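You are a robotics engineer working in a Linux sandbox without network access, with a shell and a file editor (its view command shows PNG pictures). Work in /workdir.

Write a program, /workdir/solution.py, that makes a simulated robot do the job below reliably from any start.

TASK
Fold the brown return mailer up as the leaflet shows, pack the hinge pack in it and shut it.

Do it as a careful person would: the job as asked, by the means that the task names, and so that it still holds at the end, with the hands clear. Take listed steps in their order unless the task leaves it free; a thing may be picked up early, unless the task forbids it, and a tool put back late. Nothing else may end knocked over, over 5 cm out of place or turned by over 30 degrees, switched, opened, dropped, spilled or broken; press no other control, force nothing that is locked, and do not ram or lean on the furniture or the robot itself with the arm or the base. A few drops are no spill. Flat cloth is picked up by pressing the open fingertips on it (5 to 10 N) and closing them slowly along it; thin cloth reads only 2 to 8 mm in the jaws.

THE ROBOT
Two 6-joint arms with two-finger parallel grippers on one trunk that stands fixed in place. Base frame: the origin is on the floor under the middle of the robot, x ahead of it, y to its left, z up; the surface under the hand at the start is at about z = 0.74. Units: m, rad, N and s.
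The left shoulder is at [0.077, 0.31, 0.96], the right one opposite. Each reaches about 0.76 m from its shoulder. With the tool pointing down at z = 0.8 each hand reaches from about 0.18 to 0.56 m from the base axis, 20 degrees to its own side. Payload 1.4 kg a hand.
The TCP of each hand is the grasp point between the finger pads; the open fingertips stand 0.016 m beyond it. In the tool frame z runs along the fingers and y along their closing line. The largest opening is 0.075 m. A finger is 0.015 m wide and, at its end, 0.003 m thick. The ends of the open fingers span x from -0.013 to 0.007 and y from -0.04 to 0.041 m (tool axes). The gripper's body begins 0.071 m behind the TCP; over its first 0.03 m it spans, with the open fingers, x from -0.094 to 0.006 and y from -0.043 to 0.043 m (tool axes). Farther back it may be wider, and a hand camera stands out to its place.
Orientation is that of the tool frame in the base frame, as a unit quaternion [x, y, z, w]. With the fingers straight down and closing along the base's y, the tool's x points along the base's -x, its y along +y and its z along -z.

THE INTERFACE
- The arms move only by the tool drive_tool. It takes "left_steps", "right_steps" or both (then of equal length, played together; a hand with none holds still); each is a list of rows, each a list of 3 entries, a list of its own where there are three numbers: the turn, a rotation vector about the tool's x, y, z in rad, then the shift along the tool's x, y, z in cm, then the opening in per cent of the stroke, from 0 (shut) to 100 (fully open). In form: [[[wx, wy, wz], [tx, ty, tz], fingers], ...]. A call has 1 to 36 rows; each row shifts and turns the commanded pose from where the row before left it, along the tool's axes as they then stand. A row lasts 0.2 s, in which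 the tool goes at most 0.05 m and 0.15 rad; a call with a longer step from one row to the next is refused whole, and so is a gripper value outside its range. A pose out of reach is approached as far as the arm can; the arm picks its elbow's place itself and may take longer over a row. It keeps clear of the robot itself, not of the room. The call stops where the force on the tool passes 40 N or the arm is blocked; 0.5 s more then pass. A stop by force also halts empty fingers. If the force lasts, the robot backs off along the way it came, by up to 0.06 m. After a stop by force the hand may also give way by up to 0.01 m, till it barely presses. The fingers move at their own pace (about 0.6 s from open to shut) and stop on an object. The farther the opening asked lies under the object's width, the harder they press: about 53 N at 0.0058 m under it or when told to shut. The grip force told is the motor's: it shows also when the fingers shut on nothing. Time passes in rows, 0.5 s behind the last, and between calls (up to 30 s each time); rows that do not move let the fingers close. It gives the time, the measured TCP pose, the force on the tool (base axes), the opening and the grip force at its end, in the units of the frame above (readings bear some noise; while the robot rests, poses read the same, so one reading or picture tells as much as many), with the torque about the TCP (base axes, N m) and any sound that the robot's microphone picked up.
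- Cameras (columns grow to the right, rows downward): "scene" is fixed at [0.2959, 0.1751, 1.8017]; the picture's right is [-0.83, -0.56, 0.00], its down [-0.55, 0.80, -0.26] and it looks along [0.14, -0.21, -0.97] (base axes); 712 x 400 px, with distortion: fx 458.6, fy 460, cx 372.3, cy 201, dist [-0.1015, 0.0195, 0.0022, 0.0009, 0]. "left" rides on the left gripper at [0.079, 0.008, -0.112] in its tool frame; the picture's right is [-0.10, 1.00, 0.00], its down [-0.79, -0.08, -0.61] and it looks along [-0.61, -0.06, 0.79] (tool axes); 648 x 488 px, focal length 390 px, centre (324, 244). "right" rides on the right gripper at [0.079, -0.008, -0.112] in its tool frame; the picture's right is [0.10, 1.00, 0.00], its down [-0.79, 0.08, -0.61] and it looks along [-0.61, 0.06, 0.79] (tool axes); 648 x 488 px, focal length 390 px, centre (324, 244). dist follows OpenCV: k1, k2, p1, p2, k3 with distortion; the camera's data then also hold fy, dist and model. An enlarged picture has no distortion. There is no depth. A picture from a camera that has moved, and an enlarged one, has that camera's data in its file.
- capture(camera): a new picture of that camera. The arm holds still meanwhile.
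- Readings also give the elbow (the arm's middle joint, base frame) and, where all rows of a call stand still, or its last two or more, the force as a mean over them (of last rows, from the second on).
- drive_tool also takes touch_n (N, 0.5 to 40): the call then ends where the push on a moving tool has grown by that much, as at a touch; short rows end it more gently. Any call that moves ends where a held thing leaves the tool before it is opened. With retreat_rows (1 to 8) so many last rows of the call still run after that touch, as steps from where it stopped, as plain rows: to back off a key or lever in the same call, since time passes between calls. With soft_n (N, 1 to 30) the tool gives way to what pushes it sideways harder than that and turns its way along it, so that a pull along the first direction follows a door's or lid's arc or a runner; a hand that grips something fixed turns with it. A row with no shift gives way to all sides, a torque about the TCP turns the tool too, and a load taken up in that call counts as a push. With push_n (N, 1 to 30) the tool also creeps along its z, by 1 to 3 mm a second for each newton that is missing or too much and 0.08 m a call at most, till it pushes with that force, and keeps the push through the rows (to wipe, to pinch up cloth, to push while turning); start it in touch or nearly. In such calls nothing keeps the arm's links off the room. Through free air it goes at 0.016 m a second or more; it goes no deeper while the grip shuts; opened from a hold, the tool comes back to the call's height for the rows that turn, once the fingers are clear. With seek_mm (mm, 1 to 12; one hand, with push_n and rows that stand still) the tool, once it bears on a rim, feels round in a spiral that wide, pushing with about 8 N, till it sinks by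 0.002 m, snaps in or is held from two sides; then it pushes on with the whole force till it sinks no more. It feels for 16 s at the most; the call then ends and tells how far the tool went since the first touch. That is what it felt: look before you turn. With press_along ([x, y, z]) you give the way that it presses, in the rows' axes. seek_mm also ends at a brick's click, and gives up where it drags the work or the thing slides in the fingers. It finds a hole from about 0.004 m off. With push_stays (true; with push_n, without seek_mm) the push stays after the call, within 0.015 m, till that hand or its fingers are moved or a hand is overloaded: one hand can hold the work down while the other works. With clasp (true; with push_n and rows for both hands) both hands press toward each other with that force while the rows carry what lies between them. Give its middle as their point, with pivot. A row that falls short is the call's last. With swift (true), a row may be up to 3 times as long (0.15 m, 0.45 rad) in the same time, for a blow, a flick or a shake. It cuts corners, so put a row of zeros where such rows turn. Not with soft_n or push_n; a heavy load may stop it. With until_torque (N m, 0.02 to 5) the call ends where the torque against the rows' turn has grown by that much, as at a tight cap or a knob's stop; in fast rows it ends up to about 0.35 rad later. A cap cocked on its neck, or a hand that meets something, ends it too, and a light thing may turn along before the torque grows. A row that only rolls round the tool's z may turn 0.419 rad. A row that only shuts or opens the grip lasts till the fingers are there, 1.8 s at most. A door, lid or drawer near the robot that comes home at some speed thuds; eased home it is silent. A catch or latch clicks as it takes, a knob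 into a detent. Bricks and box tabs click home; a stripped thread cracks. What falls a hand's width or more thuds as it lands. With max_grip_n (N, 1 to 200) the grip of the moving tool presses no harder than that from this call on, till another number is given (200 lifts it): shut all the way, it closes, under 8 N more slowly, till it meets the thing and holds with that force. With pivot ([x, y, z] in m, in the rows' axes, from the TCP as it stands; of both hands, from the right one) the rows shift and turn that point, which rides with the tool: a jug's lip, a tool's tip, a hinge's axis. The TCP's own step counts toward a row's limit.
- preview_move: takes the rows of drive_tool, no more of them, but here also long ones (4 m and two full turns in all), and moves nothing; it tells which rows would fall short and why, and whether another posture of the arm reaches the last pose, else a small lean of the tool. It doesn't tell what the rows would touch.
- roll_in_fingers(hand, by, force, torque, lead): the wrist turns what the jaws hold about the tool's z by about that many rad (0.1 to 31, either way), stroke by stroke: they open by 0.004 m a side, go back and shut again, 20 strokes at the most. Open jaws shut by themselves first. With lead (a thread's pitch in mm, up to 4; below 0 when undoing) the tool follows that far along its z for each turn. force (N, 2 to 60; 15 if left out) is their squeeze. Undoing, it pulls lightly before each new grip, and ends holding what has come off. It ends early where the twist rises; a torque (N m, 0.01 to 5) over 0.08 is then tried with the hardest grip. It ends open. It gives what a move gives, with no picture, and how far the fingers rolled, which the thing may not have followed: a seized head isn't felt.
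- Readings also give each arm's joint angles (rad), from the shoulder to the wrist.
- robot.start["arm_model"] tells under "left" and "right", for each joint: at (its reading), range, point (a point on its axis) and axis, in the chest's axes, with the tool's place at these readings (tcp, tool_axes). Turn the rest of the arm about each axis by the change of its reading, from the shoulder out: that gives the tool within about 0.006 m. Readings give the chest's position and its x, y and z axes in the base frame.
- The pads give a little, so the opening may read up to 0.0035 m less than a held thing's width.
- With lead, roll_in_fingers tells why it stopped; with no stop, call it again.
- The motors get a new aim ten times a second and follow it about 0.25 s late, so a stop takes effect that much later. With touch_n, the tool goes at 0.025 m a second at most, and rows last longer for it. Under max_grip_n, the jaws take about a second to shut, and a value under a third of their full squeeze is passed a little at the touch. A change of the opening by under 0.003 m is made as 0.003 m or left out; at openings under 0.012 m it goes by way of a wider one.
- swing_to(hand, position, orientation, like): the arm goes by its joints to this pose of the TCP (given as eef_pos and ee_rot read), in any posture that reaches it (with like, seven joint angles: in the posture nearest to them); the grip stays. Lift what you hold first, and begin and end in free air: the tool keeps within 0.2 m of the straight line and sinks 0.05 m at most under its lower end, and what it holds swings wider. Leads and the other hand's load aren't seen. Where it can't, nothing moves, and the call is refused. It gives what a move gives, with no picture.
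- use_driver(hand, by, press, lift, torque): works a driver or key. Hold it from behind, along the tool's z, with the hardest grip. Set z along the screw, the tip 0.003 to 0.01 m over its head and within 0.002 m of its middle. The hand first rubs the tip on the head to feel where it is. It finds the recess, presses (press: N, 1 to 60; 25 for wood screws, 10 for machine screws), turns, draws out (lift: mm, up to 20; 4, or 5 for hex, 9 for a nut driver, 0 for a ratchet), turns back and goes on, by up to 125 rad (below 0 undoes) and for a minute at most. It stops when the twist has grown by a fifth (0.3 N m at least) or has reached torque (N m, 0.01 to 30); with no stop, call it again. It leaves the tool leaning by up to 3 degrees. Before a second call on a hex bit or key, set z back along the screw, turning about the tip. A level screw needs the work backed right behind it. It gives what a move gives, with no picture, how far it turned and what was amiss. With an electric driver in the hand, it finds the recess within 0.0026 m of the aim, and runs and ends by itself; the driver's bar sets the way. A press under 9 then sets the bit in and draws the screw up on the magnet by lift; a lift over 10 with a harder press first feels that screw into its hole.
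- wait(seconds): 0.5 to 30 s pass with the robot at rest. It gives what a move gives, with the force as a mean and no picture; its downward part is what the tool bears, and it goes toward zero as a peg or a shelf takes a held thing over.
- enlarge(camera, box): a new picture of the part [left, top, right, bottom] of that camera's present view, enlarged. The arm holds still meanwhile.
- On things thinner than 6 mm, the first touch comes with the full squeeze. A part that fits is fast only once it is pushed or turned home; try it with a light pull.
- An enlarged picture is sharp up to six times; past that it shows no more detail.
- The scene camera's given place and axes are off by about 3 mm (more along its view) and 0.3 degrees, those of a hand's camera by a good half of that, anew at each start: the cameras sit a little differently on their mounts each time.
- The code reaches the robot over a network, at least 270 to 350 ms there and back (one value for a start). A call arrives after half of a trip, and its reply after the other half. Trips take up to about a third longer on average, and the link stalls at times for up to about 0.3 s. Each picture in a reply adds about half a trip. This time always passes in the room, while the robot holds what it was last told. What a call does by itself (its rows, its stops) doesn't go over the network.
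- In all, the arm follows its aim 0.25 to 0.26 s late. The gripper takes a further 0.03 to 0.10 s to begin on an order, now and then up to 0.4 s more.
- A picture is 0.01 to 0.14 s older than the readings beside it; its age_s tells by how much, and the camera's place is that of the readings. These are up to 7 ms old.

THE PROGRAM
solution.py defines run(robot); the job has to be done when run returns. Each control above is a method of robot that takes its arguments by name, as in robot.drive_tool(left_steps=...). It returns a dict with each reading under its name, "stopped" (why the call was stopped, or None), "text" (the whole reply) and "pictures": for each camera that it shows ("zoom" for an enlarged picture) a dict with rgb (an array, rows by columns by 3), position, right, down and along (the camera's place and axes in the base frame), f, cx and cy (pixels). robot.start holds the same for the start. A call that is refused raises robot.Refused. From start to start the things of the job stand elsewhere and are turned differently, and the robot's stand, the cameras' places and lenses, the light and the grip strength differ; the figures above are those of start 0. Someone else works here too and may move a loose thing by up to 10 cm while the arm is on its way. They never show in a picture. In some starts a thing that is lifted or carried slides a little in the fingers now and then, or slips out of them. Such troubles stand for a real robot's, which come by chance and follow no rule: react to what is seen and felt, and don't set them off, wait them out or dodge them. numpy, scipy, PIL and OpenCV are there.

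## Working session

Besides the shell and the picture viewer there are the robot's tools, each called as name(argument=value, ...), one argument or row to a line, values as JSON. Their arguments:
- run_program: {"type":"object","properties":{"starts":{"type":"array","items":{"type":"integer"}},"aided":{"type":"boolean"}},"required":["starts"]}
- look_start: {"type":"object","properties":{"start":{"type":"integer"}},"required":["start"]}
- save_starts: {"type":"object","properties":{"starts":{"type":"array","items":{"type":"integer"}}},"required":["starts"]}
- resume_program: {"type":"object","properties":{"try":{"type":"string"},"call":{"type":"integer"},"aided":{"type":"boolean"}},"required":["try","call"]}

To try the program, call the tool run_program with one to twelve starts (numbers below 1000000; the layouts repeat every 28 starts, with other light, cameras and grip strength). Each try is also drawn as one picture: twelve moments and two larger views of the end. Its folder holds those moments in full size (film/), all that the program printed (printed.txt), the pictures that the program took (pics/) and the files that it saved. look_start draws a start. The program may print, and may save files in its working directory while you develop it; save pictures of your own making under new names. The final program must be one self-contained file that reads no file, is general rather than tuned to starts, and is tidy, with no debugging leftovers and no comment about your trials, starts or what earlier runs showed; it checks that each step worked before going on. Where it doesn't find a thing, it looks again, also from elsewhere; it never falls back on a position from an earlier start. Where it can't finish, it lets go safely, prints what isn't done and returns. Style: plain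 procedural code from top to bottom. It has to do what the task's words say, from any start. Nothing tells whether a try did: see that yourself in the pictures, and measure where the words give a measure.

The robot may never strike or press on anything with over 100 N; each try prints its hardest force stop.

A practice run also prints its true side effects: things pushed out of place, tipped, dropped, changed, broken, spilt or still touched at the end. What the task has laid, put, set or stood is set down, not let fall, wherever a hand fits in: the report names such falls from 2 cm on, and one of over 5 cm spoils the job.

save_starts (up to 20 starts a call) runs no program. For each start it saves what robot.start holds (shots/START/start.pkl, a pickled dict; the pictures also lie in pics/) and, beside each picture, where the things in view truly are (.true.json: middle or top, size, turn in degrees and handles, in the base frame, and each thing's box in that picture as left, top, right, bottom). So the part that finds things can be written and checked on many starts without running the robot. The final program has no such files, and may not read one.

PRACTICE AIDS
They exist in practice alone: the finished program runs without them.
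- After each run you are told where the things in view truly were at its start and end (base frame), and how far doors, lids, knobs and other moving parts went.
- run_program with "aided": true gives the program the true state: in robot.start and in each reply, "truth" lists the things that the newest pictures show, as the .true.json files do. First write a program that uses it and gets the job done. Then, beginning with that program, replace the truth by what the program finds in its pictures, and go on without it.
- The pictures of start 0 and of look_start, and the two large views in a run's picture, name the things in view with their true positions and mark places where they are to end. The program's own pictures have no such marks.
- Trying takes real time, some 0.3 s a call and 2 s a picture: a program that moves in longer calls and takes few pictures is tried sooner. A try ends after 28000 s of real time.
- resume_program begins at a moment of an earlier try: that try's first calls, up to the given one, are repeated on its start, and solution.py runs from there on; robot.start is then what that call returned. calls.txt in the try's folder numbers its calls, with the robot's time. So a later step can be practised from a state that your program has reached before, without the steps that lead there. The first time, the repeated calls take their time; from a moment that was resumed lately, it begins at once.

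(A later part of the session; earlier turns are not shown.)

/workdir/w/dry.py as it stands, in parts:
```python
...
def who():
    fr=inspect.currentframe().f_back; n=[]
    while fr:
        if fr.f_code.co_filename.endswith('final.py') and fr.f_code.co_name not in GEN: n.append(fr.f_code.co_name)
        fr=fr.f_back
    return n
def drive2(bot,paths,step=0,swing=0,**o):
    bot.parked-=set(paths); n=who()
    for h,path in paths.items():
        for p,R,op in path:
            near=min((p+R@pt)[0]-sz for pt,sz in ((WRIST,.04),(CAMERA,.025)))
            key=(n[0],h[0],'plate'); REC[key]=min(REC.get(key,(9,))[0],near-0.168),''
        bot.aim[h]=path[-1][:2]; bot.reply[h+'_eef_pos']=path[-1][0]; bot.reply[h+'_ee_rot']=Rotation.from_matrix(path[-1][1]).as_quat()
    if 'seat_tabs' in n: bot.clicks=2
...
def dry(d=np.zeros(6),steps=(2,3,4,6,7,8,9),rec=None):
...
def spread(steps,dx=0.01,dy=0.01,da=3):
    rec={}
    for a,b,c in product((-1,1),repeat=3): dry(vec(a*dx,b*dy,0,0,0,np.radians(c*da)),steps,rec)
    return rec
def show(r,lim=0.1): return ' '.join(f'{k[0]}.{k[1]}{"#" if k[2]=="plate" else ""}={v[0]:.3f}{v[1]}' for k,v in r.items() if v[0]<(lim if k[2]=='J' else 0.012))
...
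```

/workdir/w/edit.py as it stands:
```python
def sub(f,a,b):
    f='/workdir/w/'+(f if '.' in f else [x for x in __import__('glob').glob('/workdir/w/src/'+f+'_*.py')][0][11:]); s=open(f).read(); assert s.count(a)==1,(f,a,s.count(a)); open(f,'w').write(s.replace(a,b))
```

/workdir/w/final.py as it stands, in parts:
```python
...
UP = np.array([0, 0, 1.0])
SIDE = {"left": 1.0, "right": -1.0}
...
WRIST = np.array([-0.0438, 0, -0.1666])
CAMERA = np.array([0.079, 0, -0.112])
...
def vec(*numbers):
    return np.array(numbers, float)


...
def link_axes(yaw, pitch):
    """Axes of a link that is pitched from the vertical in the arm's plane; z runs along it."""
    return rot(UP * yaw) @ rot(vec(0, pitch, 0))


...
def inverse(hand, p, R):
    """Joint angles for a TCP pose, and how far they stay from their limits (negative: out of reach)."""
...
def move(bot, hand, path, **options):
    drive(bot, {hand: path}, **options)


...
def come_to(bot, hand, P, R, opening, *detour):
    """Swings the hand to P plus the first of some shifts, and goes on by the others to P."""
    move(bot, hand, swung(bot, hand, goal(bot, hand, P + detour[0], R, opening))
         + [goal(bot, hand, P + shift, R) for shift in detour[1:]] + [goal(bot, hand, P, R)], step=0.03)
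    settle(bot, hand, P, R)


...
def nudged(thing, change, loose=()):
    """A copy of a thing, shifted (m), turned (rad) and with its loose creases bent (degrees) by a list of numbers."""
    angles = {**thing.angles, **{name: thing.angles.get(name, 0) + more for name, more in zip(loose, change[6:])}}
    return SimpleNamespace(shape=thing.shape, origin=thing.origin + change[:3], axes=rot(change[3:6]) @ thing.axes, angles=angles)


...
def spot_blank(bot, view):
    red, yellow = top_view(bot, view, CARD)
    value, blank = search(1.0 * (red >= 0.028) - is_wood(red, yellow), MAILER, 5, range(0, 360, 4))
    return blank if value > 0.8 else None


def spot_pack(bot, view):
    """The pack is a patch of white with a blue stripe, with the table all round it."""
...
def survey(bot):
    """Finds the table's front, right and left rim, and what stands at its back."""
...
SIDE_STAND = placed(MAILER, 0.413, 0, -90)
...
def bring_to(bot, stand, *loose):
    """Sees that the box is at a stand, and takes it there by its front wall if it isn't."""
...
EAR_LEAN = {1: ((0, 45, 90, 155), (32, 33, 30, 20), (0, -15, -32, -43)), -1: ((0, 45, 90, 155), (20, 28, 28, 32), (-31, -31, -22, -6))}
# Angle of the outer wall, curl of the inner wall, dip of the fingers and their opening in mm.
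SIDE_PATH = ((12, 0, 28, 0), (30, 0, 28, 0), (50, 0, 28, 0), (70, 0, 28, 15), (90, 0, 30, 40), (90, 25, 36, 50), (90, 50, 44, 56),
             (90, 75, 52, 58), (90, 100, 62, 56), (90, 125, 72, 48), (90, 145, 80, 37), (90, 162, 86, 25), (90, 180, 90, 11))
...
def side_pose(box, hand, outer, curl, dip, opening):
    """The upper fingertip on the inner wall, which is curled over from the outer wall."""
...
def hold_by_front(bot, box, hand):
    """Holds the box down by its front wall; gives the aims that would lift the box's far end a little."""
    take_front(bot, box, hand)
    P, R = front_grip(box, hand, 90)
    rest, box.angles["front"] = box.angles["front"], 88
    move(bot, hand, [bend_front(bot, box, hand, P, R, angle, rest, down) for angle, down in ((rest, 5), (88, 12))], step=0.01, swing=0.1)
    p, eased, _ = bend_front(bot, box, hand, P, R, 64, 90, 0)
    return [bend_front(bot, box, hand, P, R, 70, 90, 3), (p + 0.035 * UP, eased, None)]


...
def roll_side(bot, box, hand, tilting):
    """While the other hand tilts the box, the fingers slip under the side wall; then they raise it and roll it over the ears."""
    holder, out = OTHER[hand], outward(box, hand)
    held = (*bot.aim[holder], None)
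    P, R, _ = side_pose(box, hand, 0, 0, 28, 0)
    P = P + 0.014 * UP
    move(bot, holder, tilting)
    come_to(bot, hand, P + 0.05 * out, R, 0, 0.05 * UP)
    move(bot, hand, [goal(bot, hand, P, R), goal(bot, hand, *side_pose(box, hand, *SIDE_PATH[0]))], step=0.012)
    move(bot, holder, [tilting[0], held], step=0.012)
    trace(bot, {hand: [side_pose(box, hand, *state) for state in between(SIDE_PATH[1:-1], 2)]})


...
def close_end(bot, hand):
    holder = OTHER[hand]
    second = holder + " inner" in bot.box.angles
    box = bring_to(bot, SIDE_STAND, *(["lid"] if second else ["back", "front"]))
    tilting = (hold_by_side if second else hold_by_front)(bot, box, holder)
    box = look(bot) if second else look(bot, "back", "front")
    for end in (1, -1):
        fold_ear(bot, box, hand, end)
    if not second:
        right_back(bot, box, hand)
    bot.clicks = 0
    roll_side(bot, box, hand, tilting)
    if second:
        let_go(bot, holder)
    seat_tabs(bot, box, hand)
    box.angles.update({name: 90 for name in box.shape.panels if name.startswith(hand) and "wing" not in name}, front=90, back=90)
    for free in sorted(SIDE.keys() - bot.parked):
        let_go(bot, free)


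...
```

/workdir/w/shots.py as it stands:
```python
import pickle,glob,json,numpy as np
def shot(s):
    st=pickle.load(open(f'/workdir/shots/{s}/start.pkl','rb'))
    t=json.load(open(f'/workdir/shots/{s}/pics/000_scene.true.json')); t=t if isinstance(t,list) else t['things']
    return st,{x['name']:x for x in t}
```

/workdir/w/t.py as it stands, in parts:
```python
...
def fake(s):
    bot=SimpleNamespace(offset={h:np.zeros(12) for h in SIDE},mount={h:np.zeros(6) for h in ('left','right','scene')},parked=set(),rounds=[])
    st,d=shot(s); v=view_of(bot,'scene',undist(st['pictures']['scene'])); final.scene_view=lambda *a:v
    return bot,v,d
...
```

```bash
cd /workdir; cat w/src/d_push.py; cat w/dry.py
```

```text
# ---------------------------------------------------------------- sliding the flat blank into place

CENTROID, GYRATION = 0.0535j, 0.15
OUTLINE = np.array([complex(side * x, y) / 1000 for side in (1, -1) for x, y in (
    (30, -107), (91, -107), (140, -88), (205, -49), (205, 0), (205, 49), (140, 88), (127, 153), (127, 191), (78, 245), (40, 261))])
FIRST_STAND = placed(MAILER, 0.385, -0.165, 180)


def all_strokes():
    """Pushes on the blank's rim, in its frame: how it turns and shifts during each, and the fingertip's track."""
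    rim = [(35 - 107j, 1j), (70 - 107j, 1j), (105 - 104j, -0.08 + 1j), (140.5 - 78j, -1), (184 - 50j, 1j), (207 - 30j, -1),
           (207, -1), (207 + 30j, -1), (184 + 50j, -1j), (140.5 + 78j, -1), (115 + 133j, -0.8 + 0.6j), (127 + 172j, -1),
           (108 + 197j, -0.32 - 0.95j), (78 + 232j, -1), (40 + 260.6j, -1j), (8 + 260.6j, -1j)]
    rim = np.r_[rim, -np.conj(rim)]
    strokes = []
    for (place, inward), slant, length in product(rim, (-0.3, 0, 0.3), np.geomspace(0.008, 0.18, 12)):
        place, push = place / 1000, inward * np.exp(1j * slant)
        spin = (np.conj(place - CENTROID) * push).imag / GYRATION ** 2 + 1e-6
        turns = np.exp(1j * spin * np.linspace(0, length / abs(push + 1j * spin * (place - CENTROID)), 5))
        shifts = (CENTROID + 1j * push / spin) * (1 - turns)
        strokes.append((turns, shifts, np.r_[place - 0.02 * inward, shifts + turns * place]))
    return [np.array(column) for column in zip(*strokes)]


TURNS, SHIFTS, TRACKS = all_strokes()


def way_left(origin, facing):
    """How far the blank lies from where the folding begins."""
    wanted = planar(FIRST_STAND.axes[:, 0])
    off = origin + facing * CENTROID - planar(FIRST_STAND.origin) - wanted * CENTROID
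    return np.sqrt(off.real ** 2 + (0.4 * off.imag) ** 2 + (0.16 * np.angle(facing / wanted)) ** 2)


def outcomes(bot, origin, facing):
    """Where each stroke takes the blank, and the way left after it; endless for the strokes that aren't safe."""
    tracks, origins, facings = origin + facing * TRACKS, origin + facing * SHIFTS, facing * TURNS
    reach = np.min([np.abs(tracks - planar(shoulder)).max(1) for shoulder in SHOULDER.values()], 0)
    middles = inland(bot, origins + facings * CENTROID)
    safe = ((reach < 0.6) & (tracks.real.min(1) > 0.235) & (inland(bot, tracks).min(1) > 0.02) & (middles.min(1) > min(0.075, middles[0, 0] - 0.001))
            & (room_at(bot, tracks).min(1) > 0.08) & (off_pack(bot.pack, tracks).min(1) > 0.06))
    outlines = origins[safe, :, None] + facings[safe, :, None] * OUTLINE
    clear = np.minimum(room_at(bot, outlines), off_pack(bot.pack, outlines)).min(2)
    safe[safe] = clear.min(1) > np.minimum(0.025, clear[:, 0] - 0.002)
    return origins[:, -1], facings[:, -1], np.where(safe, way_left(origins[:, -1], facings[:, -1]), np.inf)


def best_stroke(bot, origin, facing):
    """The track of the stroke that does best together with the next one."""
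    origins, facings, left = outcomes(bot, origin, facing)
    order = np.argsort(left)[:np.isfinite(left).sum()]
    if not len(order):
        raise Trouble("the blank can't be pushed from anywhere")
    after = lambda i: min(left[i], outcomes(bot, origins[i], facings[i])[2].min() + 0.003) + 0.25 * left[i]
    return origin + facing * TRACKS[min(np.r_[order[:25], order[25::12]], key=after)]


def stroke_axes(hand, track):
    """Tool axes with which the fingertip slides along a track without digging in, and how far below the table to aim."""
    way, outward = unit(spatial(track[-1], 0) - spatial(track[1], 0)), azimuth(spatial(track[3], 0) - SHOULDER[hand])
    choices = []
    for lean, fin in product((0, 10, 20, 30), range(-90, 91, 30)):
        R = finned(leaning(-lean * heading(outward)), heading(outward + fin))
        ends = [spatial(place, 0.04) for place in (track[0], track[-1])]
        rises = [(J / STIFFNESS @ J.T)[2] * 1000 for P in ends for J in [jacobian(hand, inverse(hand, P - R @ TIP, R)[0])[:3]]]
        give = min(rise[2] - 1.1 * rise @ way for rise in rises)
        cramped = sum(max(0, 0.15 - margin(hand, P, R)) for P in ends)
        choices.append((min(give, 1.5) - 20 * cramped - 0.015 * lean - 0.001 * abs(fin), R, np.clip(0.003 * give, 0.004, 0.008)))
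    return max(choices, key=lambda choice: choice[0])[1:]


def slide_blank(bot):
    for _ in range(20):
        box = look(bot)
        origin, facing = planar(box.origin), planar(box.axes[:, 0])
        if way_left(origin, facing) < 0.012:
            return
        track = best_stroke(bot, origin, facing)
        hand = min(SIDE, key=lambda hand: np.abs(track - planar(SHOULDER[hand])).max())
        R, depth = stroke_axes(hand, track)
        at = lambda place, height: goal(bot, hand, spatial(place, height), R, 0)
        move(bot, hand, swung(bot, hand, at(track[0], 0.06)) + [at(track[0], 0.012)])
        with suppress(Trouble):
            move(bot, hand, [at(track[0], height) for height in (0.005, 0, -depth / 2)])
            move(bot, hand, [at(place, -depth) for place in (*track, track[-1])], step=0.015)
        move(bot, hand, [slack(bot, hand, height * UP) for height in (0.012, 0.06)], step=0.015)
        park(bot, hand)
        bot.box = discover(bot, spot_blank, "blank")
    raise Trouble("the blank doesn't come to its place")


# ---------------------------------------------------------------- the hinge pack

SIDE_STAND = placed(MAILER, 0.413, 0, -90)


def pack_grip(pack, fin, lean, tilt=0.0):
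    """Fingertips' place and tool axes across the pack's width; the hand leans along the pack and tilts about its length."""
    along = pack.axes[:, 0] * fin
    return pack.origin + 0.011 * UP, turn(along, tilt) @ finned(leaning(-lean * along), along)


def best_transfer(pack, target):
    """The best way to take the pack and lay it on a target, as its merit, the hand and both poses; None if out of reach."""
    choices = []
    for hand, fin, lean in product(SIDE, (1, -1), (0, -15, 15, 30)):
        room = lambda P, R: min(margin(hand, P, R), margin(hand, P + 0.07 * UP, R), 0.2)
        tilt = max((0, -6, 6, -12, 12), key=lambda tilt: room(*pack_grip(pack, fin, lean, tilt)) - 0.005 * abs(tilt))
        take = pack_grip(pack, fin, lean, tilt)
        for put in (pack_grip(target, fin, lean), pack_grip(target, -fin, lean)):
            if min(room(*take), room(*put)) > 0.02:
                merit = min(room(*take), room(*put)) - 0.005 * abs(tilt) - 0.001 * abs(lean) + 0.02 * take[1][:, 1] @ put[1][:, 1]
                choices.append((merit, hand, take, put))
    return max(choices, key=lambda choice: choice[0], default=None)


def bed(box):
    """Where the pack is to lie in the box."""
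    return placed(PACK, *spot(box, 0, -3)[:2], yaw_of(box))


def find_pack(bot):
    pack = discover(bot, spot_pack, "hinge pack")
    bot.pack = fit(bot, [scene_view(bot, pack.origin, 0.12)], pack, LYING, reach=0.012).thing
    return bot.pack


def take_pack(bot, target):
    """Lifts the pack; gives the hand, and the pose in which it lays the pack on the target."""
    for _ in range(4):
        transfer = best_transfer(bot.pack, target)
        if transfer is None:
            raise Trouble("the hinge pack lies out of reach")
        _, hand, (P, R), put = transfer
        move(bot, hand, swung(bot, hand, goal(bot, hand, P - 0.07 * R[:, 2], R, STROKE)))
        found = fit(bot, [hand_view(bot, hand)], bot.pack, LYING, reach=0.015)
        if found.share < 0.5:
            park(bot, hand)
            find_pack(bot)
            continue
        shift, bot.pack = apart(found.thing, bot.pack), found.thing
        if shift < 0.004:
            come_to(bot, hand, P - 0.025 * R[:, 2], R, STROKE, np.zeros(3))
            move(bot, hand, [shifted(bot, hand, 0.025 * R[:, 2])] + [shifted(bot, hand, 0.025 * R[:, 2], 0)] * 6, step=0.012, max_grip_n=25)
            move(bot, hand, [goal(bot, hand, P - 0.03 * R[:, 2] + 0.01 * UP, R)], step=0.02)
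            check_pack(bot, hand)
            return hand, *put
    raise Trouble("the hinge pack isn't where it was seen")


def check_pack(bot, hand):
    if not 0.045 < gap(bot, hand) < 0.058:
        raise Trouble("the hinge pack isn't in the jaws")


def lay_pack(bot, hand, P, R, height):
    """From that height over P, sets the pack down and lets go."""
    settle(bot, hand, P + height * UP, R)
    check_pack(bot, hand)
    move(bot, hand, [shifted(bot, hand, -(height + 0.002) * UP)] * 2, step=0.012)
    move(bot, hand, [shifted(bot, hand, opening=0.06)] * 3 + [shifted(bot, hand, 0.075 * UP)], step=0.02, max_grip_n=200)


def hook_pack(bot):
    """Draws the pack nearer with the shut fingers behind its far side."""
    pack = bot.pack
    hand = min(SIDE, key=lambda hand: np.linalg.norm(pack.origin - SHOULDER[hand]))
    outward = unit(flat(pack.origin - SHOULDER[hand]))
    across = max((sign * pack.axes[:, i] for i in (0, 1) for sign in (1, -1)), key=lambda axis: axis @ outward)
    along = pack.axes[:, 0] * np.sign(pack.axes[:, 0] @ outward)
    edge = pack.origin + (0.05 * across if abs(across @ along) > 0.5 else 0.026 * across - 0.022 * along)
    for lean, fin in product((35, 45, 52, 58, 64), (1, -1)):
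        R = finned(leaning(-lean * outward), fin * np.cross(UP, across))
        P = edge + 0.015 * UP + outward * (0.006 + 0.011 * sin(lean) / cos(lean))
        if min(margin(hand, P + height * UP, R) for height in (0, 0.035)) > 0.04:
            at = lambda back, height: goal(bot, hand, P - back * across + height * UP, R, 0)
            move(bot, hand, swung(bot, hand, at(0.1, 0.07)) + [at(0, 0.035)], step=0.03)
            with suppress(Trouble):
                trace(bot, {hand: [(P + height * UP, R, 0) for height in (0.024, 0.012, 0)]})
                move(bot, hand, [at(0.1, 0.002)], step=0.012)
            move(bot, hand, [slack(bot, hand, 0.05 * UP)])
            park(bot, hand)
            return
    raise Trouble("the hinge pack lies out of reach")


def out_of_the_way(pack):
    """Whether the pack lies outside what the blank and the hands sweep, and within reach."""
    clear = off_pack(pack, planar(SIDE_STAND.origin)) > 0.228 and pack.origin[0] > 0.5 and pack.origin[1] > 0.08
    return clear and best_transfer(pack, bed(SIDE_STAND)) is not None


def resting_places(bot):
    """Free places out of the way, the nearest to the pack first."""
    outline = np.concatenate([planar(points) for points in corners(bot.box).values()])
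    places = []
    for angle, radius, yaw in product(range(20, 71, 5), (0.27, 0.285, 0.3), range(-90, 90, 30)):
        place = placed(PACK, *(SIDE_STAND.origin + radius * heading(angle))[:2], yaw)
        ends = planar(corners(place)["pack"])
        if (inland(bot, ends).min() > 0.012 and room_at(bot, ends).min() > 0.04 and off_pack(place, outline).min() > 0.025
                and off_pack(place, planar(SIDE_STAND.origin)) > 0.238):
            places.append(place)
    return sorted(filter(out_of_the_way, places), key=lambda place: apart(place, bot.pack))


def set_pack_aside(bot, needed=True):
    for _ in range(5):
        pack = find_pack(bot)
        if out_of_the_way(pack):
            return
        if best_transfer(pack, bed(SIDE_STAND)) is None:
            hook_pack(bot)
            continue
        transfers = [(transfer[0] + best_transfer(place, bed(SIDE_STAND))[0] + min(0.1, room_at(bot, planar(place.origin)[None])[0]), place)
                     for place in resting_places(bot) for transfer in [best_transfer(pack, place)] if transfer]
        if not transfers:
            break
        hand, P, R = take_pack(bot, max(transfers, key=lambda transfer: transfer[0])[1])
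        move(bot, hand, swung(bot, hand, goal(bot, hand, P + 0.035 * UP, R)), step=0.025)
        lay_pack(bot, hand, P, R, 0.035)
        park(bot, hand)
    if needed:
        raise Trouble("no room is found for the hinge pack")
import final as F, inspect, collections, copy
from final import *
REC=None
GEN={'<lambda>','<listcomp>','<dictcomp>','<genexpr>','goal','goal2','come_to','settle','trace','pinch','drive','move'}
def who():
    fr=inspect.currentframe().f_back; n=[]
    while fr:
        if fr.f_code.co_filename.endswith('final.py') and fr.f_code.co_name not in GEN: n.append(fr.f_code.co_name)
        fr=fr.f_back
    return n
def drive2(bot,paths,step=0,swing=0,**o):
    bot.parked-=set(paths); n=who()
    for h,path in paths.items():
        for p,R,op in path:
            near=min((p+R@pt)[0]-sz for pt,sz in ((WRIST,.04),(CAMERA,.025)))
            key=(n[0],h[0],'plate'); REC[key]=min(REC.get(key,(9,))[0],near-0.168),''
        bot.aim[h]=path[-1][:2]; bot.reply[h+'_eef_pos']=path[-1][0]; bot.reply[h+'_ee_rot']=Rotation.from_matrix(path[-1][1]).as_quat()
    if 'seat_tabs' in n: bot.clicks=2
def goal2(bot,hand,P,R,opening=None,force=None,moment=None,point=TIP):
    q,room=inverse(hand,P-R@point,R); n=who(); key=(n[0] if n[0] not in('scoop','beneath','bend_front') else n[1],hand[0],'J')
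    j=np.r_[q-LOW,HIGH-q].argmin()
    if room<REC.get(key,(9,))[0]: REC[key]=room,'%sJ%d'%('-+'[j//6],j%6+1)
    return (P-R@point,R,opening)
def gap2(bot,h):
    n=who(); return 0.003 if 'check_card' in n else 0.052 if 'check_pack' in n else 0.01 if 'hold_by_side' in n else 0.06
def carry2(bot,hand,stand,lift=0.008):
    a=bot.aim[hand]; box=bot.box
    for t in np.linspace(0,1,4):
        st=partway(box,stand,t); Q=st.axes@box.axes.T; goal2(bot,hand,st.origin+Q@(a[0]-box.origin),Q@a[1],point=0*UP)
    CARRY(bot,hand,stand,lift)
CARRY=F.carry
def look2(bot,*l,**k):
    if k: bot.box.angles.update({n:88 for n in l if n!="lid" or "flap" in l})
    if bot.box.angles.get('lid',0)==90 or 'back' not in l or 1: return bot.box
def bring2(bot,stand,*l):
    box=bot.box
    if apart(box,stand)>0.03:
        room=lambda hand,part:min(margin(hand,*front_grip(partway(box,stand,t),hand,box.angles['front'])) for t in np.linspace(0,part,4))
        h=max(SIDE,key=lambda h:room(h,1)); REC[('bring%.0f'%yaw_of(stand),h[0],'J')]=room(h,1),''
    bot.box=partway(box,nudged(stand,bot.d),1); return bot.box
F.drive=drive2;F.goal=goal2;F.gap=gap2;F.look=look2;F.wait=lambda *a:0;F.bring_to=bring2;F.settle=lambda *a:0
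F.slide_blank=lambda bot:0; F.hand_views=lambda *a:[]
def dry(d=np.zeros(6),steps=(2,3,4,6,7,8,9),rec=None):
    global REC; REC={} if rec is None else rec
    bot=SimpleNamespace(reply={},clicks=0,parked=set(),adrift=set(),box=None,aim={},offset=dict.fromkeys(SIDE,np.zeros(12)),d=d)
    for h in SIDE: bot.aim[h]=(vec(.28,.4*SIDE[h],.94),finned(-UP,heading(0)))
    F.park(bot,*SIDE); bot.box=nudged(F.FIRST_STAND,d)
    F.carry=lambda bot,h,stand,lift=0:carry2(bot,h,nudged(stand,d*0.5))
    if steps[0]>2: bot.box=nudged(F.SIDE_STAND,d); bot.box.angles=dict(front=62,back=72,**({"lid":20} if steps[0]==9 else {}))
    for i in steps: F.STEPS[i][1](bot)
    return REC
def spread(steps,dx=0.01,dy=0.01,da=3):
    rec={}
    for a,b,c in product((-1,1),repeat=3): dry(vec(a*dx,b*dy,0,0,0,np.radians(c*da)),steps,rec)
    return rec
def show(r,lim=0.1): return ' '.join(f'{k[0]}.{k[1]}{"#" if k[2]=="plate" else ""}={v[0]:.3f}{v[1]}' for k,v in r.items() if v[0]<(lim if k[2]=='J' else 0.012))
if __name__=='__main__':
    print('nominal',show(dry())); print('spread',show(spread((2,3,4,6,7,8,9)),0.03))
```

```bash
cd /workdir/w; cat t.py | head -40; cat off.py | head -30
```

```text
from shots import *; from final import *; import time,final
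def undist(c):
    K=np.array([[c['f'],0,c['cx']-.5],[0,c['fy'],c['cy']-.5],[0,0,1]]); k=1.5; N=np.array([[c['f']*k,0,c['cx']*k-.5],[0,c['f']*k,c['cy']*k-.5],[0,0,1]])
    m=cv2.initUndistortRectifyMap(K,c['dist'],None,N,(int(712*k),int(400*k)),cv2.CV_32F)
    return dict(c,rgb=cv2.remap(c['rgb'],*m,cv2.INTER_CUBIC),f=c['f']*k,cx=c['cx']*k,cy=c['cy']*k)
def fake(s):
    bot=SimpleNamespace(offset={h:np.zeros(12) for h in SIDE},mount={h:np.zeros(6) for h in ('left','right','scene')},parked=set(),rounds=[])
    st,d=shot(s); v=view_of(bot,'scene',undist(st['pictures']['scene'])); final.scene_view=lambda *a:v
    return bot,v,d
if __name__=='__main__':
    ims=[]
    for s in range(28):
        bot,v,d=fake(s); bot.box=locate(bot,spot_blank(bot,v)); bot.pack=spot_pack(bot,v); survey(bot)
        im=np.dstack([np.clip(bot.inland*2000,0,255)*0+(bot.inland>0)*120,np.clip(bot.room*1500,0,200)*(bot.inland>0),(bot.room==0)*255]).astype(np.uint8)
        for t in (bot.box,bot.pack):
            for p in corners(t).values(): cv2.polylines(im,[cv2.convexHull(np.int32((p[:,1::-1]-[MAP_Y[0],MAP_X[0]])/CELL))],1,(255,255,255))
        im=np.ascontiguousarray(im[::-1,::-1]); cv2.putText(im,str(s),(3,185),0,0.6,(0,255,255),2); ims.append(im)
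    cv2.imwrite('m.png',cv2.resize(np.vstack([np.hstack(ims[i:i+7]) for i in range(0,28,7)]),None,fx=.7,fy=.7,interpolation=cv2.INTER_AREA))
    for h in SIDE:
      for tg in (vec(0.385,-0.17,TABLE),vec(.49,-.25,TABLE),vec(.4,.05,TABLE)):
        t0=time.time(); L=lookouts(h,tg,5,0.08); print(h,[np.round(np.degrees(inverse(h,P-R@TIP,R)[0])).astype(int).tolist() for P,R in L],round(time.time()-t0,1))
import os; os.chdir('/tmp')
from spy import *; import json,glob
from PIL import Image
def state(run,step):
    bot=pickle.loads(pickle.load(open(f'/workdir/runs/{run}/state.pkl','rb'))[step][1]); bot.box.shape=MAILER; bot.pack.shape=PACK; return bot
def pic(bot,run,name):
    f=f'/workdir/runs/{run}/pics/{name}'; c=json.load(open(f+'.json')); c['rgb']=np.array(Image.open(f+'.png').convert('RGB')); h=name.split('_')[1]
    if h in SIDE:
        s=SIDE[h]; ref=json.load(open(f'/workdir/start0/pics/000_{h}.json')); A=lambda c:np.stack([c['right'],c['down'],c['along']],1)
        q0={'left':[-0.001,1.0,0.008,0.002],'right':[0,1,.002,.001]}[h]; p0={'left':[0.2722,0.4488,0.9879],'right':[0.2916,-0.1626,0.9923]}[h]; R0=Rotation.from_quat(q0).as_matrix()
        R=A(c)@(R0.T@A(ref)).T; p=np.array(c['position'])-R@R0.T@(np.array(ref['position'])-p0)
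        bot.reply={h+'_eef_pos':p,h+'_ee_rot':Rotation.from_matrix(R).as_quat()}
    return F.view_of(bot,h if h in SIDE else 'scene',c)
```

```bash
cd /workdir/w; cat > rims.py <<'E'
from t import *
out={}
for s in range(28):
    bot,v,d=fake(s); bot.box=spot_blank(bot,v); bot.pack=spot_pack(bot,v)
    survey(bot); out[s]=bot.rim
    print(s,np.round(bot.rim,2).tolist(),end=' | ')
import pickle; pickle.dump(out,open('rims.pkl','wb'))
E
python3 rims.py; cat > bench.py <<'E'
import dry as D
from dry import *
def balls(h,p,R):
    q=inverse(h,p,R)[0]; s=SIDE[h]; f=-link_axes(-s*q[0],q[1]+q[2]+q[3])[:,0]; w=p+R@WRIST
    B=np.array([(0,0,-0.05,.03),(0,0,-0.085,.04),(-0.06,.03,-0.085,.02),(-0.06,-.03,-0.085,.02),(-0.0438,0,-0.12,.032),(*CAMERA,.028),(*WRIST,.03)])
    return np.r_[np.c_[p+B[:,:3]@R.T,B[:,3]],[np.r_[w+f*t,.03] for t in (0.02,0.04,0.06)]]
POSES=[]
def d3(bot,paths,**o):
    n=who()
    for h,path in paths.items():
        for p,R,op in path: POSES.append((n[0] if n[0] not in('park',) else 'park',h,balls(h,p,R)))
    D.drive2(bot,paths,**o)
F.drive=d3
def clear(B,bx,by,bz=0.815):
    d=np.maximum(np.c_[bx-B[:,0],by-B[:,1],B[:,2]-bz],0); return (np.linalg.norm(d,axis=1)-B[:,3]).min()
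def report(benches=((.40,.255),(.45,.255),(.5,.255),(.40,.30),(.45,.30),(.40,.35),(.40,.40))):
    T={}
    for n,h,B in POSES:
        if h=='left': T[n]=np.minimum(T.get(n,9),[clear(B,*b) for b in benches])
    for n,v in T.items():
        if v.min()<0.025: print(n,(v*1000).round().astype(int))
    T={}
    for n,h,B in POSES:
        if h=='right': T[n]=np.minimum(T.get(n,9),[(np.linalg.norm(np.maximum(np.c_[B[:,1]-y,B[:,2]-z],0),axis=1)-B[:,3]).min() for y,z in((-.46,.80),(-.46,.86),(-.46,.95))])
    for n,v in T.items():
        if v.min()<0.03: print('R',n,(v*1000).round().astype(int))
if __name__=='__main__':
    dry(); report()
E
python3 bench.py
```

```text
0 [0.15, -0.52, 0.39] | 1 [0.24, -0.58, 0.36] | 2 [0.19, -0.6, 0.31] | 3 [0.2, -0.52, 0.38] | 4 [0.3, -0.56, 0.36] | 5 [0.24, -0.47, 0.45] | 6 [0.2, -0.48, 0.44] | 7 [0.3, -0.58, 0.34] | 8 [0.15, -0.6, 0.24] | 9 [0.24, -0.48, 0.45] | 10 [0.15, -0.59, 0.34] | 11 [0.2, -0.6, 0.23] | 12 [0.3, -0.6, 0.24] | 13 [0.24, -0.57, 0.34] | 14 [0.2, -0.6, 0.3] | 15 [0.2, -0.52, 0.4] | 16 [0.29, -0.6, 0.28] | 17 [0.2, -0.6, 0.25] | 18 [0.25, -0.52, 0.39] | 19 [0.2, -0.52, 0.38] | 20 [0.24, -0.47, 0.45] | 21 [0.2, -0.6, 0.28] | 22 [0.25, -0.52, 0.4] | 23 [0.19, -0.57, 0.35] | 24 [0.19, -0.46, 0.44] | 25 [0.3, -0.6, 0.24] | 26 [0.2, -0.6, 0.29] | 27 [0.24, -0.53, 0.39] | carry [  7  10  18  48  52  97 147]
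crease_back [  8  11  19  49  52  97 147]
fold_ear [ -3  -3  -3  36  36  85 121]
roll_side [-27 -14   7 -27 -14 -27  -9]
R overbend_back [ 2 -5 -9]
R roll_side [27 15 15]
R fold_wing [110  68  22]
```

```bash
cd /workdir/w; cat >> bench.py <<'E'
def worst(name,h,f):
    L=[(f(B),i,B) for i,(n,hh,B) in enumerate(POSES) if n==name and hh==h]; i0=L[0][1]
    for c,i,B in sorted(L,key=lambda l:l[0].min())[:3]: k=c.argmin(); print(' ',name,i-i0,'ball',k,(B[k]*1000).round(),round(c.min()*1000))
left=lambda B:np.linalg.norm(np.maximum(np.c_[.4-B[:,0],.255-B[:,1],B[:,2]-.815],0),axis=1)-B[:,3]
right=lambda B:np.linalg.norm(np.maximum(np.c_[B[:,1]+.46,B[:,2]-.8],0),axis=1)-B[:,3]
E
python3 - <<'E'
from bench import *
dry()
for n in ('carry','crease_back','fold_ear','roll_side'): worst(n,'left',left)
worst('overbend_back','right',right)
E
python3 - <<'E'
import cv2,numpy as np,glob
ims=[]
for s,(x,y) in ((6,(490,100)),(20,(400,0))):
    im=cv2.imread(sorted(glob.glob(f'../shots/{s}/pics/*scene.png'))[0])
    ims.append(cv2.resize(im[y:y+220,x:x+220],None,fx=2,fy=2,interpolation=cv2.INTER_CUBIC))
cv2.imwrite('a.jpg',np.hstack(ims))
E
```

```text
  carry 6 ball 6 [424. 225. 836.  30.] 7
  carry 5 ball 6 [424. 225. 844.  30.] 12
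  carry 4 ball 6 [410. 191. 844.  30.] 40
  crease_back 0 ball 6 [424. 225. 838.  30.] 8
  crease_back 38 ball 6 [424. 225. 838.  30.] 8
  crease_back 1 ball 6 [422. 217. 862.  30.] 31
  fold_ear 4 ball 2 [569. 246. 830.  20.] -3
  fold_ear 7 ball 2 [516. 209. 833.  20.] 29
  fold_ear 8 ball 2 [499. 210. 835.  20.] 29
  roll_side 2 ball 4 [421. 359. 820.  32.] -27
  roll_side 3 ball 4 [421. 309. 820.  32.] -27
  roll_side 4 ball 1 [383. 269. 804.  40.] -23
  overbend_back 4 ball 9 [ 458. -435.  820.   30.] 2
  overbend_back 5 ball 9 [ 464. -391.  809.   30.] 39
  overbend_back 3 ball 9 [ 462. -439.  884.   30.] 56
```

View /workdir/w/a.jpg

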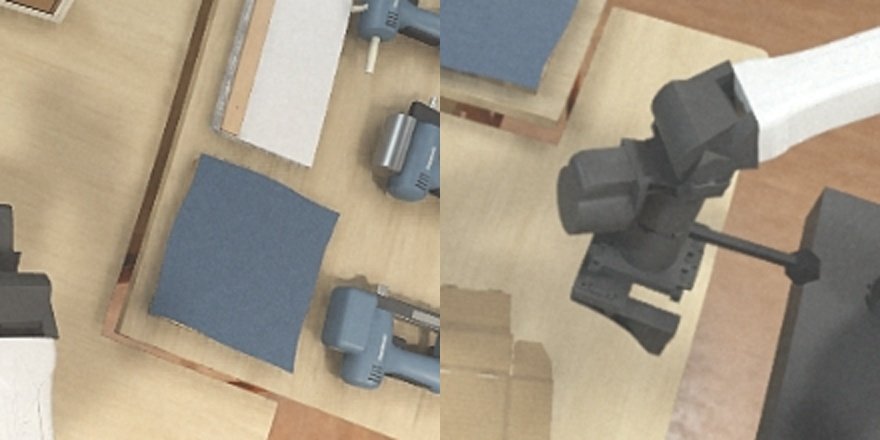

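```bash
cd /workdir/w; cat src/f_lid.py; python3 - <<'E'
from bench import *
S={n:copy.deepcopy(getattr(F,n).origin) for n in ('BACK_STAND','HANDOVER_STAND','SIDE_STAND')}
for dy in (0,-0.04,-0.08,-0.13):
    for n in S: getattr(F,n).origin=S[n]+vec(0,dy,0)
    try: print(dy,show(dry(),0.06))
    except Exception as e: print(dy,e)
E
```

```text
# ---------------------------------------------------------------- packing

def pack_is_in(bot, hand, box):
    """Whether a hand's camera, from over the box, shows white where the pack's top should be."""
    view = hand_view(bot, hand)
    project = lens(view, bot.offset, bot.mount)
    tint = lambda xs, ys, z: np.nanmedian(sampled(view.yellow, project(np.array([spot(box, x, y, z) for x in xs for y in ys]))[0]))
    return tint(range(-35, 36, 5), range(-15, 16, 5), 29) < np.percentile(view.yellow, 70) - 0.12


def stow_pack(bot):
    set_pack_aside(bot)
    box = bring_to(bot, SIDE_STAND, "lid")
    hand, P, R = take_pack(bot, bed(box))
    front = -box.axes[:, 1]
    R = turn(np.cross(UP, front), 4) @ R
    move(bot, hand, [shifted(bot, hand, 0.05 * UP)] + [goal(bot, hand, P + shift, R) for shift in (
        0.1 * UP + 0.05 * front + 0.16 * outward(box, hand), 0.09 * UP + 0.04 * front, 0.07 * UP)], step=0.025)
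    lay_pack(bot, hand, P, R, 0.07)
    move(bot, hand, [shifted(bot, hand, 0.03 * UP + 0.04 * front)], step=0.02)
    inside = pack_is_in(bot, hand, box)
    park(bot, hand)
    if not inside:
        raise Trouble("the hinge pack isn't seen in the box")


# ---------------------------------------------------------------- the wings, the flap and the lid

LID_STAND = placed(MAILER, 0.423, 0, -150)
# Angles of the lid and of the flap, lean of the fingers and their opening in mm.
TUCK_PATH = ((-4, 68, 20, 48), (8, 76, 17, 48), (20, 82, 16, 48), (28, 90, 18, 46), (38, 104, 28, 40), (48, 112, 42, 36),
             (57, 114, 50, 33), (66, 111, 52, 33))
PRESS_PATH = ((68, 52, 30), (72, 48, 30), (74, 36, 33), (77, 24, 38), (84, 18, 41), (93, 15, 41), (94, 15, 41))


def lid_way(box, angle):
    """The direction along the lid when it has come forward by an angle."""
    return UP * cos(angle) - box.axes[:, 1] * sin(angle)


def flap_grip(box, hand, aside, flap=0.0):
    """Fingertips' place and tool axes that pinch the flap on the upright lid, and the crease's place beside them."""
    out, Q = outward(box, hand), turn(box.axes[:, 0], flap)
    hinge = spot(box, 0, 55, 159) + aside * out
    return hinge + 0.024 * Q @ UP, Q @ finned(leaning(52 * out), -out), hinge


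def take_flap(bot, box, hand, aside):
    P, R, _ = flap_grip(box, hand, aside)
    pinch(bot, hand, P, R, 0.05, -0.08 * R[:, 2])


def wing_pose(box, hand, angle):
    """The shut fingers against the wing's outer face, and the force that bends it."""
    out, ey = outward(box, hand), box.axes[:, 1]
    along, way = out * cos(angle) - ey * sin(angle), -out * sin(angle) - ey * cos(angle)
    lean = 52 * out + np.interp(angle, (0, 90, 165), (0, -15, -40)) * ey
    P = spot(box, 0, 55.5, 120) + 0.082 * out + 0.033 * along - 0.006 * way
    return P, finned(leaning(lean), -out), 0, way * crease_moment(0.085, angle) / 0.033


def fold_wing(bot, hand):
    box = bring_to(bot, SIDE_STAND, "lid")
    holder, out, wing = OTHER[hand], outward(box, hand), hand + " wing"
    take_flap(bot, box, holder, 0.03)
    P, R, _ = flap_grip(box, holder, 0.03)
    move(bot, holder, [goal(bot, holder, P, R, force=-10 * UP)], step=0.01)
    P, R = wing_pose(box, hand, 0)[:2]
    come_to(bot, hand, P + 0.018 * box.axes[:, 1], R, 0, 0.07 * out)
    held = (*bot.aim[holder], None)
    trace(bot, {hand: [wing_pose(box, hand, angle) for angle in (*range(0, 150, 10), 150, 150)]}, steady=holder)
    wait(bot, 6)
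    drive(bot, {holder: [held], hand: [goal(bot, hand, *wing_pose(box, hand, angle)[:2]) for angle in (135, 115, 95, 70)]}, step=0.015)
    move(bot, hand, [shifted(bot, hand, 0.06 * out + 0.02 * UP)])
    check_card(bot, holder)
    box.angles[wing] = 55
    park(bot, hand)
    let_go(bot, holder)
    if look(bot, "lid", wing, views=hand_views(bot, hand, spot(box, 0, 40, 120) + 0.08 * out, 1, 0.24)).angles[wing] < 68:
        raise Trouble("the wing doesn't stay bent")


def crease_flap(bot):
    """Twists the flap over while the box rocks back on its rear edge, which adds to what the wrist can turn.

    Then it bows the lid forward by the flap, so that the lid's crease gives when it is shut.
    """
    box = bring_to(bot, LID_STAND, "lid")
    (ex, ey, _), edge = box.axes.T, spot(box, 0, 55.5)

    def twisted(flap, tilt, load):
        P, R, hinge = flap_grip(box, "right", 0.008, flap)
        Q, moment = turn(-ex, tilt), crease_moment(0.156, flap)
        force = -6 * UP + ey * (moment + 0.1 - 6 * 0.159 * sin(tilt)) / (0.159 * cos(tilt))
        return goal(bot, "right", edge + Q @ (hinge - edge), Q @ R, None, force * load, ex * moment * load, TIP + R.T @ (hinge - P))

    def bowed(lid, flap, down):
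        P, R, _ = flap_grip(box, "right", 0.008, flap)
        root, Q = spot(box, 0, 55, 54.5), turn(ex, lid)
        return goal(bot, "right", root + Q @ (P - root), Q @ R, None, -UP * down)

    take_flap(bot, box, "right", 0.008)
    move(bot, "right", [twisted(*angles, 1) for angles in ((15, 0), (35, 3), (55, 8), (78, 16), (96, 25), (110, 33), (118, 40))],
         step=0.012, swing=0.1)
    wait(bot, 4)
    move(bot, "right", [twisted(*angles, 0.3) for angles in ((100, 30), (82, 18), (68, 6), (62, 0))], step=0.012, swing=0.1)
    check_card(bot, "right")
    move(bot, "right", [bowed(*state) for state in ((0, 60, 8), (12, 58, 8), (24, 50, 8), (36, 41, 7), (46, 33, 6))], step=0.01, swing=0.1)
    wait(bot, 4)
    move(bot, "right", [bowed(*state) for state in ((34, 44, 2), (22, 55, 0))], step=0.01, swing=0.1)
    check_card(bot, "right")
    box.angles.update(lid=20, flap=55)
    let_go(bot, "right", 0.05 * lid_way(box, 75))


def lid_axes(box, lean):
    return finned(-lid_way(box, lean) - 0.3 * box.axes[:, 0], -box.axes[:, 0])


def tuck_pose(box, lid, flap, lean, opening):
    """The front fingertip on the flap's face, the rear finger over its crease."""
    tip = spot(box, 0, 54.5, 54.5) + 0.1044 * lid_way(box, lid) + 0.036 * lid_way(box, lid + flap) - 0.003 * lid_way(box, lid + flap + 90)
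    return tip + lid_way(box, lean - 90) * (opening / 2000 + 0.0015), lid_axes(box, lean), opening / 1000


def press_pose(box, lid, lean, opening):
    """The rear fingertip on the lid, near its front edge."""
    tip = spot(box, 0, 57.5, 54.5) + 0.088 * lid_way(box, lid) - 0.002 * lid_way(box, lid + 90)
    return tip - lid_way(box, lean - 90) * opening / 2000, lid_axes(box, lean), opening / 1000


def shut_lid(bot):
    """With the right hand as a stop behind the box, the left tucks the flap in behind the front wall and presses the lid home."""
    box = look(bot, "lid", "flap")
    ex, ey, _ = box.axes.T
    stop, Q = spot(box, 0, 58, 44), finned(leaning(48 * ey + 22 * ex), -ex)
    states = [state for state in between(TUCK_PATH, 4) if state[0] >= min(box.angles["lid"] - 2, 57)]
    states = [(states[0][0], flap, *states[0][2:]) for flap in np.arange(35, states[0][1], 9)] + states
    path = [tuck_pose(box, *state) for state in states] + [press_pose(box, *state) for state in between(PRESS_PATH, 2)]
    come_to(bot, "right", stop + 0.004 * ey, Q, 0, 0.06 * ey + 0.04 * UP)
    come_to(bot, "left", *path[0], 0.025 * UP - 0.02 * ey)
    trace(bot, {"left": path, "right": [(stop, Q, 0)] * len(path)})
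    move(bot, "left", [slack(bot, "left"), slack(bot, "left", 0.03 * UP)], step=0.008)
    drive(bot, {"left": [shifted(bot, "left", 0.06 * UP)],
                "right": [slack(bot, "right"), slack(bot, "right", 0.03 * ey), slack(bot, "right", 0.05 * ey + 0.05 * UP)]})
    park(bot, *SIDE)
    box.angles.update(lid=55, flap=90)
    if look(bot, "lid", "flap", views=hand_views(bot, "right", spot(box, 0, 0, 70), 2, 0.24)).angles["lid"] < 74:
        raise Trouble("the lid doesn't stay shut")
0 raise_walls.l=0.056+J6 withdraw.r#=0.007
-0.04 raise_walls.l=-0.007+J6 raised.l=-0.187+J4 withdraw.r#=0.007
-0.08 park.r#=0.010 raise_walls.l=-0.061+J6 raised.l=-0.381+J4 withdraw.r#=0.007 overbend_back.r=0.048+J4 crease_front.l=-0.072+J4
-0.13 park.r#=0.006 raise_walls.l=-0.116+J6 raised.l=-0.799+J4 withdraw.r#=0.007 overbend_back.r=-0.164+J4 crease_front.l=-0.401+J4 fold_wing.r=0.025+J4 take_flap.r=0.029+J4
```

```bash
cd /workdir/w; python3 - <<'E'
from edit import sub
sub('e','''    P, R, _ = side_pose(box, hand, 0, 0, 28, 0)
    P = P + 0.014 * UP
    move(bot, holder, tilting)
    come_to(bot, hand, P + 0.05 * out, R, 0, 0.05 * UP)''','''    P, R, _ = side_pose(box, hand, 0, *SIDE_PATH[0][1:])
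    P = P + 0.01 * UP - 0.012 * box.axes[:, 1]
    move(bot, holder, tilting)
    come_to(bot, hand, P + 0.038 * out, R, 0, 0.05 * UP)''')
sub('e','''    box = bring_to(bot, SIDE_STAND, *(["lid"] if second else ["back", "front"]))''','''    aside = min(0, bot.rim[2] - ARM_ROOM) if hand == "left" else 0
    box = bring_to(bot, nudged(SIDE_STAND, vec(0, aside, 0, 0, 0, 0)), *(["lid"] if second else ["back", "front"]))''')
sub('e','''# Angle of the outer wall, curl''','''ARM_ROOM = 0.41  # from the box's middle to the table's rim, so that the low wrist keeps off what stands beyond it
# Angle of the outer wall, curl''')
sub('e','(p + 0.035 * UP, eased, None)','(p + 0.04 * UP, eased, None)')
sub('dry.py','bot=SimpleNamespace(reply={},','bot=SimpleNamespace(rim=RIM,reply={},')
sub('dry.py','REC=None\n','REC=None; RIM=[0.15,-0.6,0.45]\n')
E
./mk; python3 - <<'E'
from bench import *
for room,dip in ((0.41,28),(0.41,32),(0.43,28),(0.39,35)):
  F.ARM_ROOM=room; F.SIDE_PATH=((12,0,dip,0),)+F.SIDE_PATH[1:]; o=[]
  for left in (0.25,0.3,0.35,0.4,0.45):
    D.RIM[2]=left; POSES.clear(); r=dry(steps=(3,)); 
    o.append('%.2f:%d %s'%(left,1000*min(clear(B,.4,left+.005) for n,h,B in POSES if h=='left'),show(r,0.06)))
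  print(room,dip,' | '.join(o))
E
```

```text
0.41 28 0.25:5  | 0.30:5  | 0.35:5  | 0.40:-3  | 0.45:26 
0.41 32 0.25:18  | 0.30:18  | 0.35:18  | 0.40:12  | 0.45:39 
0.43 28 0.25:23 fold_ear.l=0.001-J3 | 0.30:23  | 0.35:23  | 0.40:17  | 0.45:26 
0.39 35 0.25:16  | 0.30:16  | 0.35:16  | 0.40:17  | 0.45:50 
```

```bash
cd /workdir/w; python3 - <<'E'
from edit import sub
sub('e','ARM_ROOM = 0.41','ARM_ROOM = 0.40')
sub('e','SIDE_PATH = ((12, 0, 28, 0), (30, 0, 28, 0)','SIDE_PATH = ((12, 0, 34, 0), (30, 0, 30, 0)')
sub('e','aside = min(0, bot.rim[2] - ARM_ROOM) if','aside = np.clip(bot.rim[2] - ARM_ROOM, -0.145, 0) if')
E
./mk; python3 - <<'E'
from bench import *
for left in (0.25,0.3,0.35,0.4):
    D.RIM[2]=left; POSES.clear(); r=spread((3,)); 
    print('%.2f:%d %s'%(left,1000*min(clear(B,.4,left+.005) for n,h,B in POSES if h=='left'),show(r,0.06)))
E
cd ..; grep -E 'SEEN|weak|TROUBLE|STEP|look' runs/075_start2/log.txt | sed -n '/STEP 2/,$p' | cut -c1-150; ls runs/075_start2 | tr '\n' ' '
```

```text
0.25:11 fold_ear.l=-0.148-J3 fold_ear.l#=-0.007
0.30:13 fold_ear.l=-0.090-J3 fold_ear.l#=-0.007
0.35:13 fold_ear.l#=-0.007
0.40:4 fold_ear.l#=-0.007
== STEP 2 raise the front and the back wall after call 155
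[156] look<slide_blank enlarge scene
  SEEN at 398 -170 y179 err 0.0 0.4 y-0.2 sh0.91 n192 // 
[163] look<slide_blank enlarge scene
  SEEN at 394 -171 y179 err -0.4 0.1 y0.2 sh0.91 n192 // 
[164] look<raise_walls enlarge scene
  SEEN at 394 -171 y179 err -0.3 0.2 y0.1 sh0.90 n191 // 
[183] look<raise_walls enlarge scene
  SEEN at 392 -22 y170 err 2.3 -0.5 y0.1 sh0.96 n182 // 
[193] look<raise_walls enlarge scene
  SEEN at 389 -35 y170 err 0.4 -0.9 y-0.2 sh0.92 n164 back=47 // B=47 F=26 
[216] look<raise_walls enlarge scene
  weak fit sh0.57 n92 [0.9 0.7]
  weak fit sh0.56 n90 [0.9 0.7]
[217] hand_views<look l(73 -71 19) f(-3 4 -9) c7 g3 r(60 127 242) f(-1 -3 3) c5 g0 B=86 F=39 RBE=-9 |392 -43 741 y170 t0 P575,218,753,y-30,t0
[218] hand_views<look capture right
  weak fit sh0.42 n144 [0.6 0.4]
  weak fit sh0.14 n47 [1.6 1.3]
== TROUBLE raise the front and the back wall : the mailer doesn't look as it should @ raise_walls wrapped_ look
[223] look<raise_walls enlarge scene
  weak fit sh0.60 n103 [0.8 0.5]
  weak fit sh0.60 n103 [0.8 0.5]
[224] hand_views<look l(96 -7 261) f(-6 4 4) c1 g0 B=82 F=17 LBE=-9 RBE=-9 |392 -46 741 y171 t0 P575,218,753,y-30,t0
[225] hand_views<look capture left
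  SEEN at 385 -49 y171 err -1.1 -1.1 y-0.1 sh0.92 n278 back=82 // B=82 F=17 LBE=-9 RBE=-9 
[233] look<raise_walls enlarge scene
  weak fit sh0.54 n93 [0.9 0.6]
  weak fit sh0.53 n92 [0.9 0.6]
[234] hand_views<look l(72 -72 18) f(-9 -4 -5) c1 g3 r(44 124 241) f(-3 -9 7) c5 g0 B=79 F=24 RBE=-9 |400 -12 745 y168 t3 P575,218,753,y-30,t0
[235] hand_views<look capture right
  weak fit sh0.44 n150 [0.7 0.5]
  weak fit sh0.45 n151 [0.7 0.5]
== TROUBLE raise the front and the back wall : the mailer doesn't look as it should @ raise_walls wrapped_ look
[240] look<raise_walls enlarge scene
  weak fit sh0.59 n110 [0.8 0.5]
  weak fit sh0.59 n110 [0.8 0.5]
[241] hand_views<look l(89 -9 264) f(5 -2 -5) c2 g0 B=79 F=18 LBE=-9 RBE=-9 |400 -11 741 y168 t0 P575,218,753,y-30,t0
[242] hand_views<look capture left
  SEEN at 393 -13 y168 err -1.5 -0.2 y0.2 sh0.85 n259 back=80 // B=79 F=18 LBE=-9 RBE=-9 
[250] look<raise_walls enlarge scene
  weak fit sh0.60 n95 [0.8 0.6]
  weak fit sh0.60 n95 [0.8 0.6]
[251] hand_views<look l(72 -73 17) f(-1 0 -3) c2 g2 r(49 122 242) f(-4 -6 5) c7 g0 B=78 F=25 RBE=-9 |397 -11 745 y166 t3 P575,218,753,y-30,t0
[252] hand_views<look capture right
  weak fit sh0.47 n159 [0.6 0.5]
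  weak fit sh0.47 n159 [0.6 0.5]
== TROUBLE raise the front and the back wall : the mailer doesn't look as it should @ raise_walls wrapped_ look
calls.txt film film.png fit_106.jpg fit_113.jpg fit_120.jpg fit_121.jpg fit_152.jpg fit_155.jpg fit_156.jpg fit_163.jpg fit_164.jpg fit_183.jpg fit_193.jpg fit_216.jpg fit_219.jpg fit_223.jpg fit_226.jpg fit_233.jpg fit_236.jpg fit_240.jpg fit_243.jpg fit_250.jpg fit_253.jpg fit_3.jpg fit_32.jpg fit_35.jpg fit_38.jpg fit_40.jpg fit_55.jpg fit_57.jpg fit_64.jpg fit_71.jpg fit_78.jpg fit_85.jpg fit_92.jpg fit_99.jpg log.txt pics printed.txt solution.py state.pkl 
```

```bash
cd /workdir; python3 - <<'E'
import cv2,numpy as np
a=cv2.imread('runs/075_start2/fit_219.jpg'); print(a.shape)
cv2.imwrite('w/a.jpg',a)
E
```

```text
(480, 1496, 3)
```

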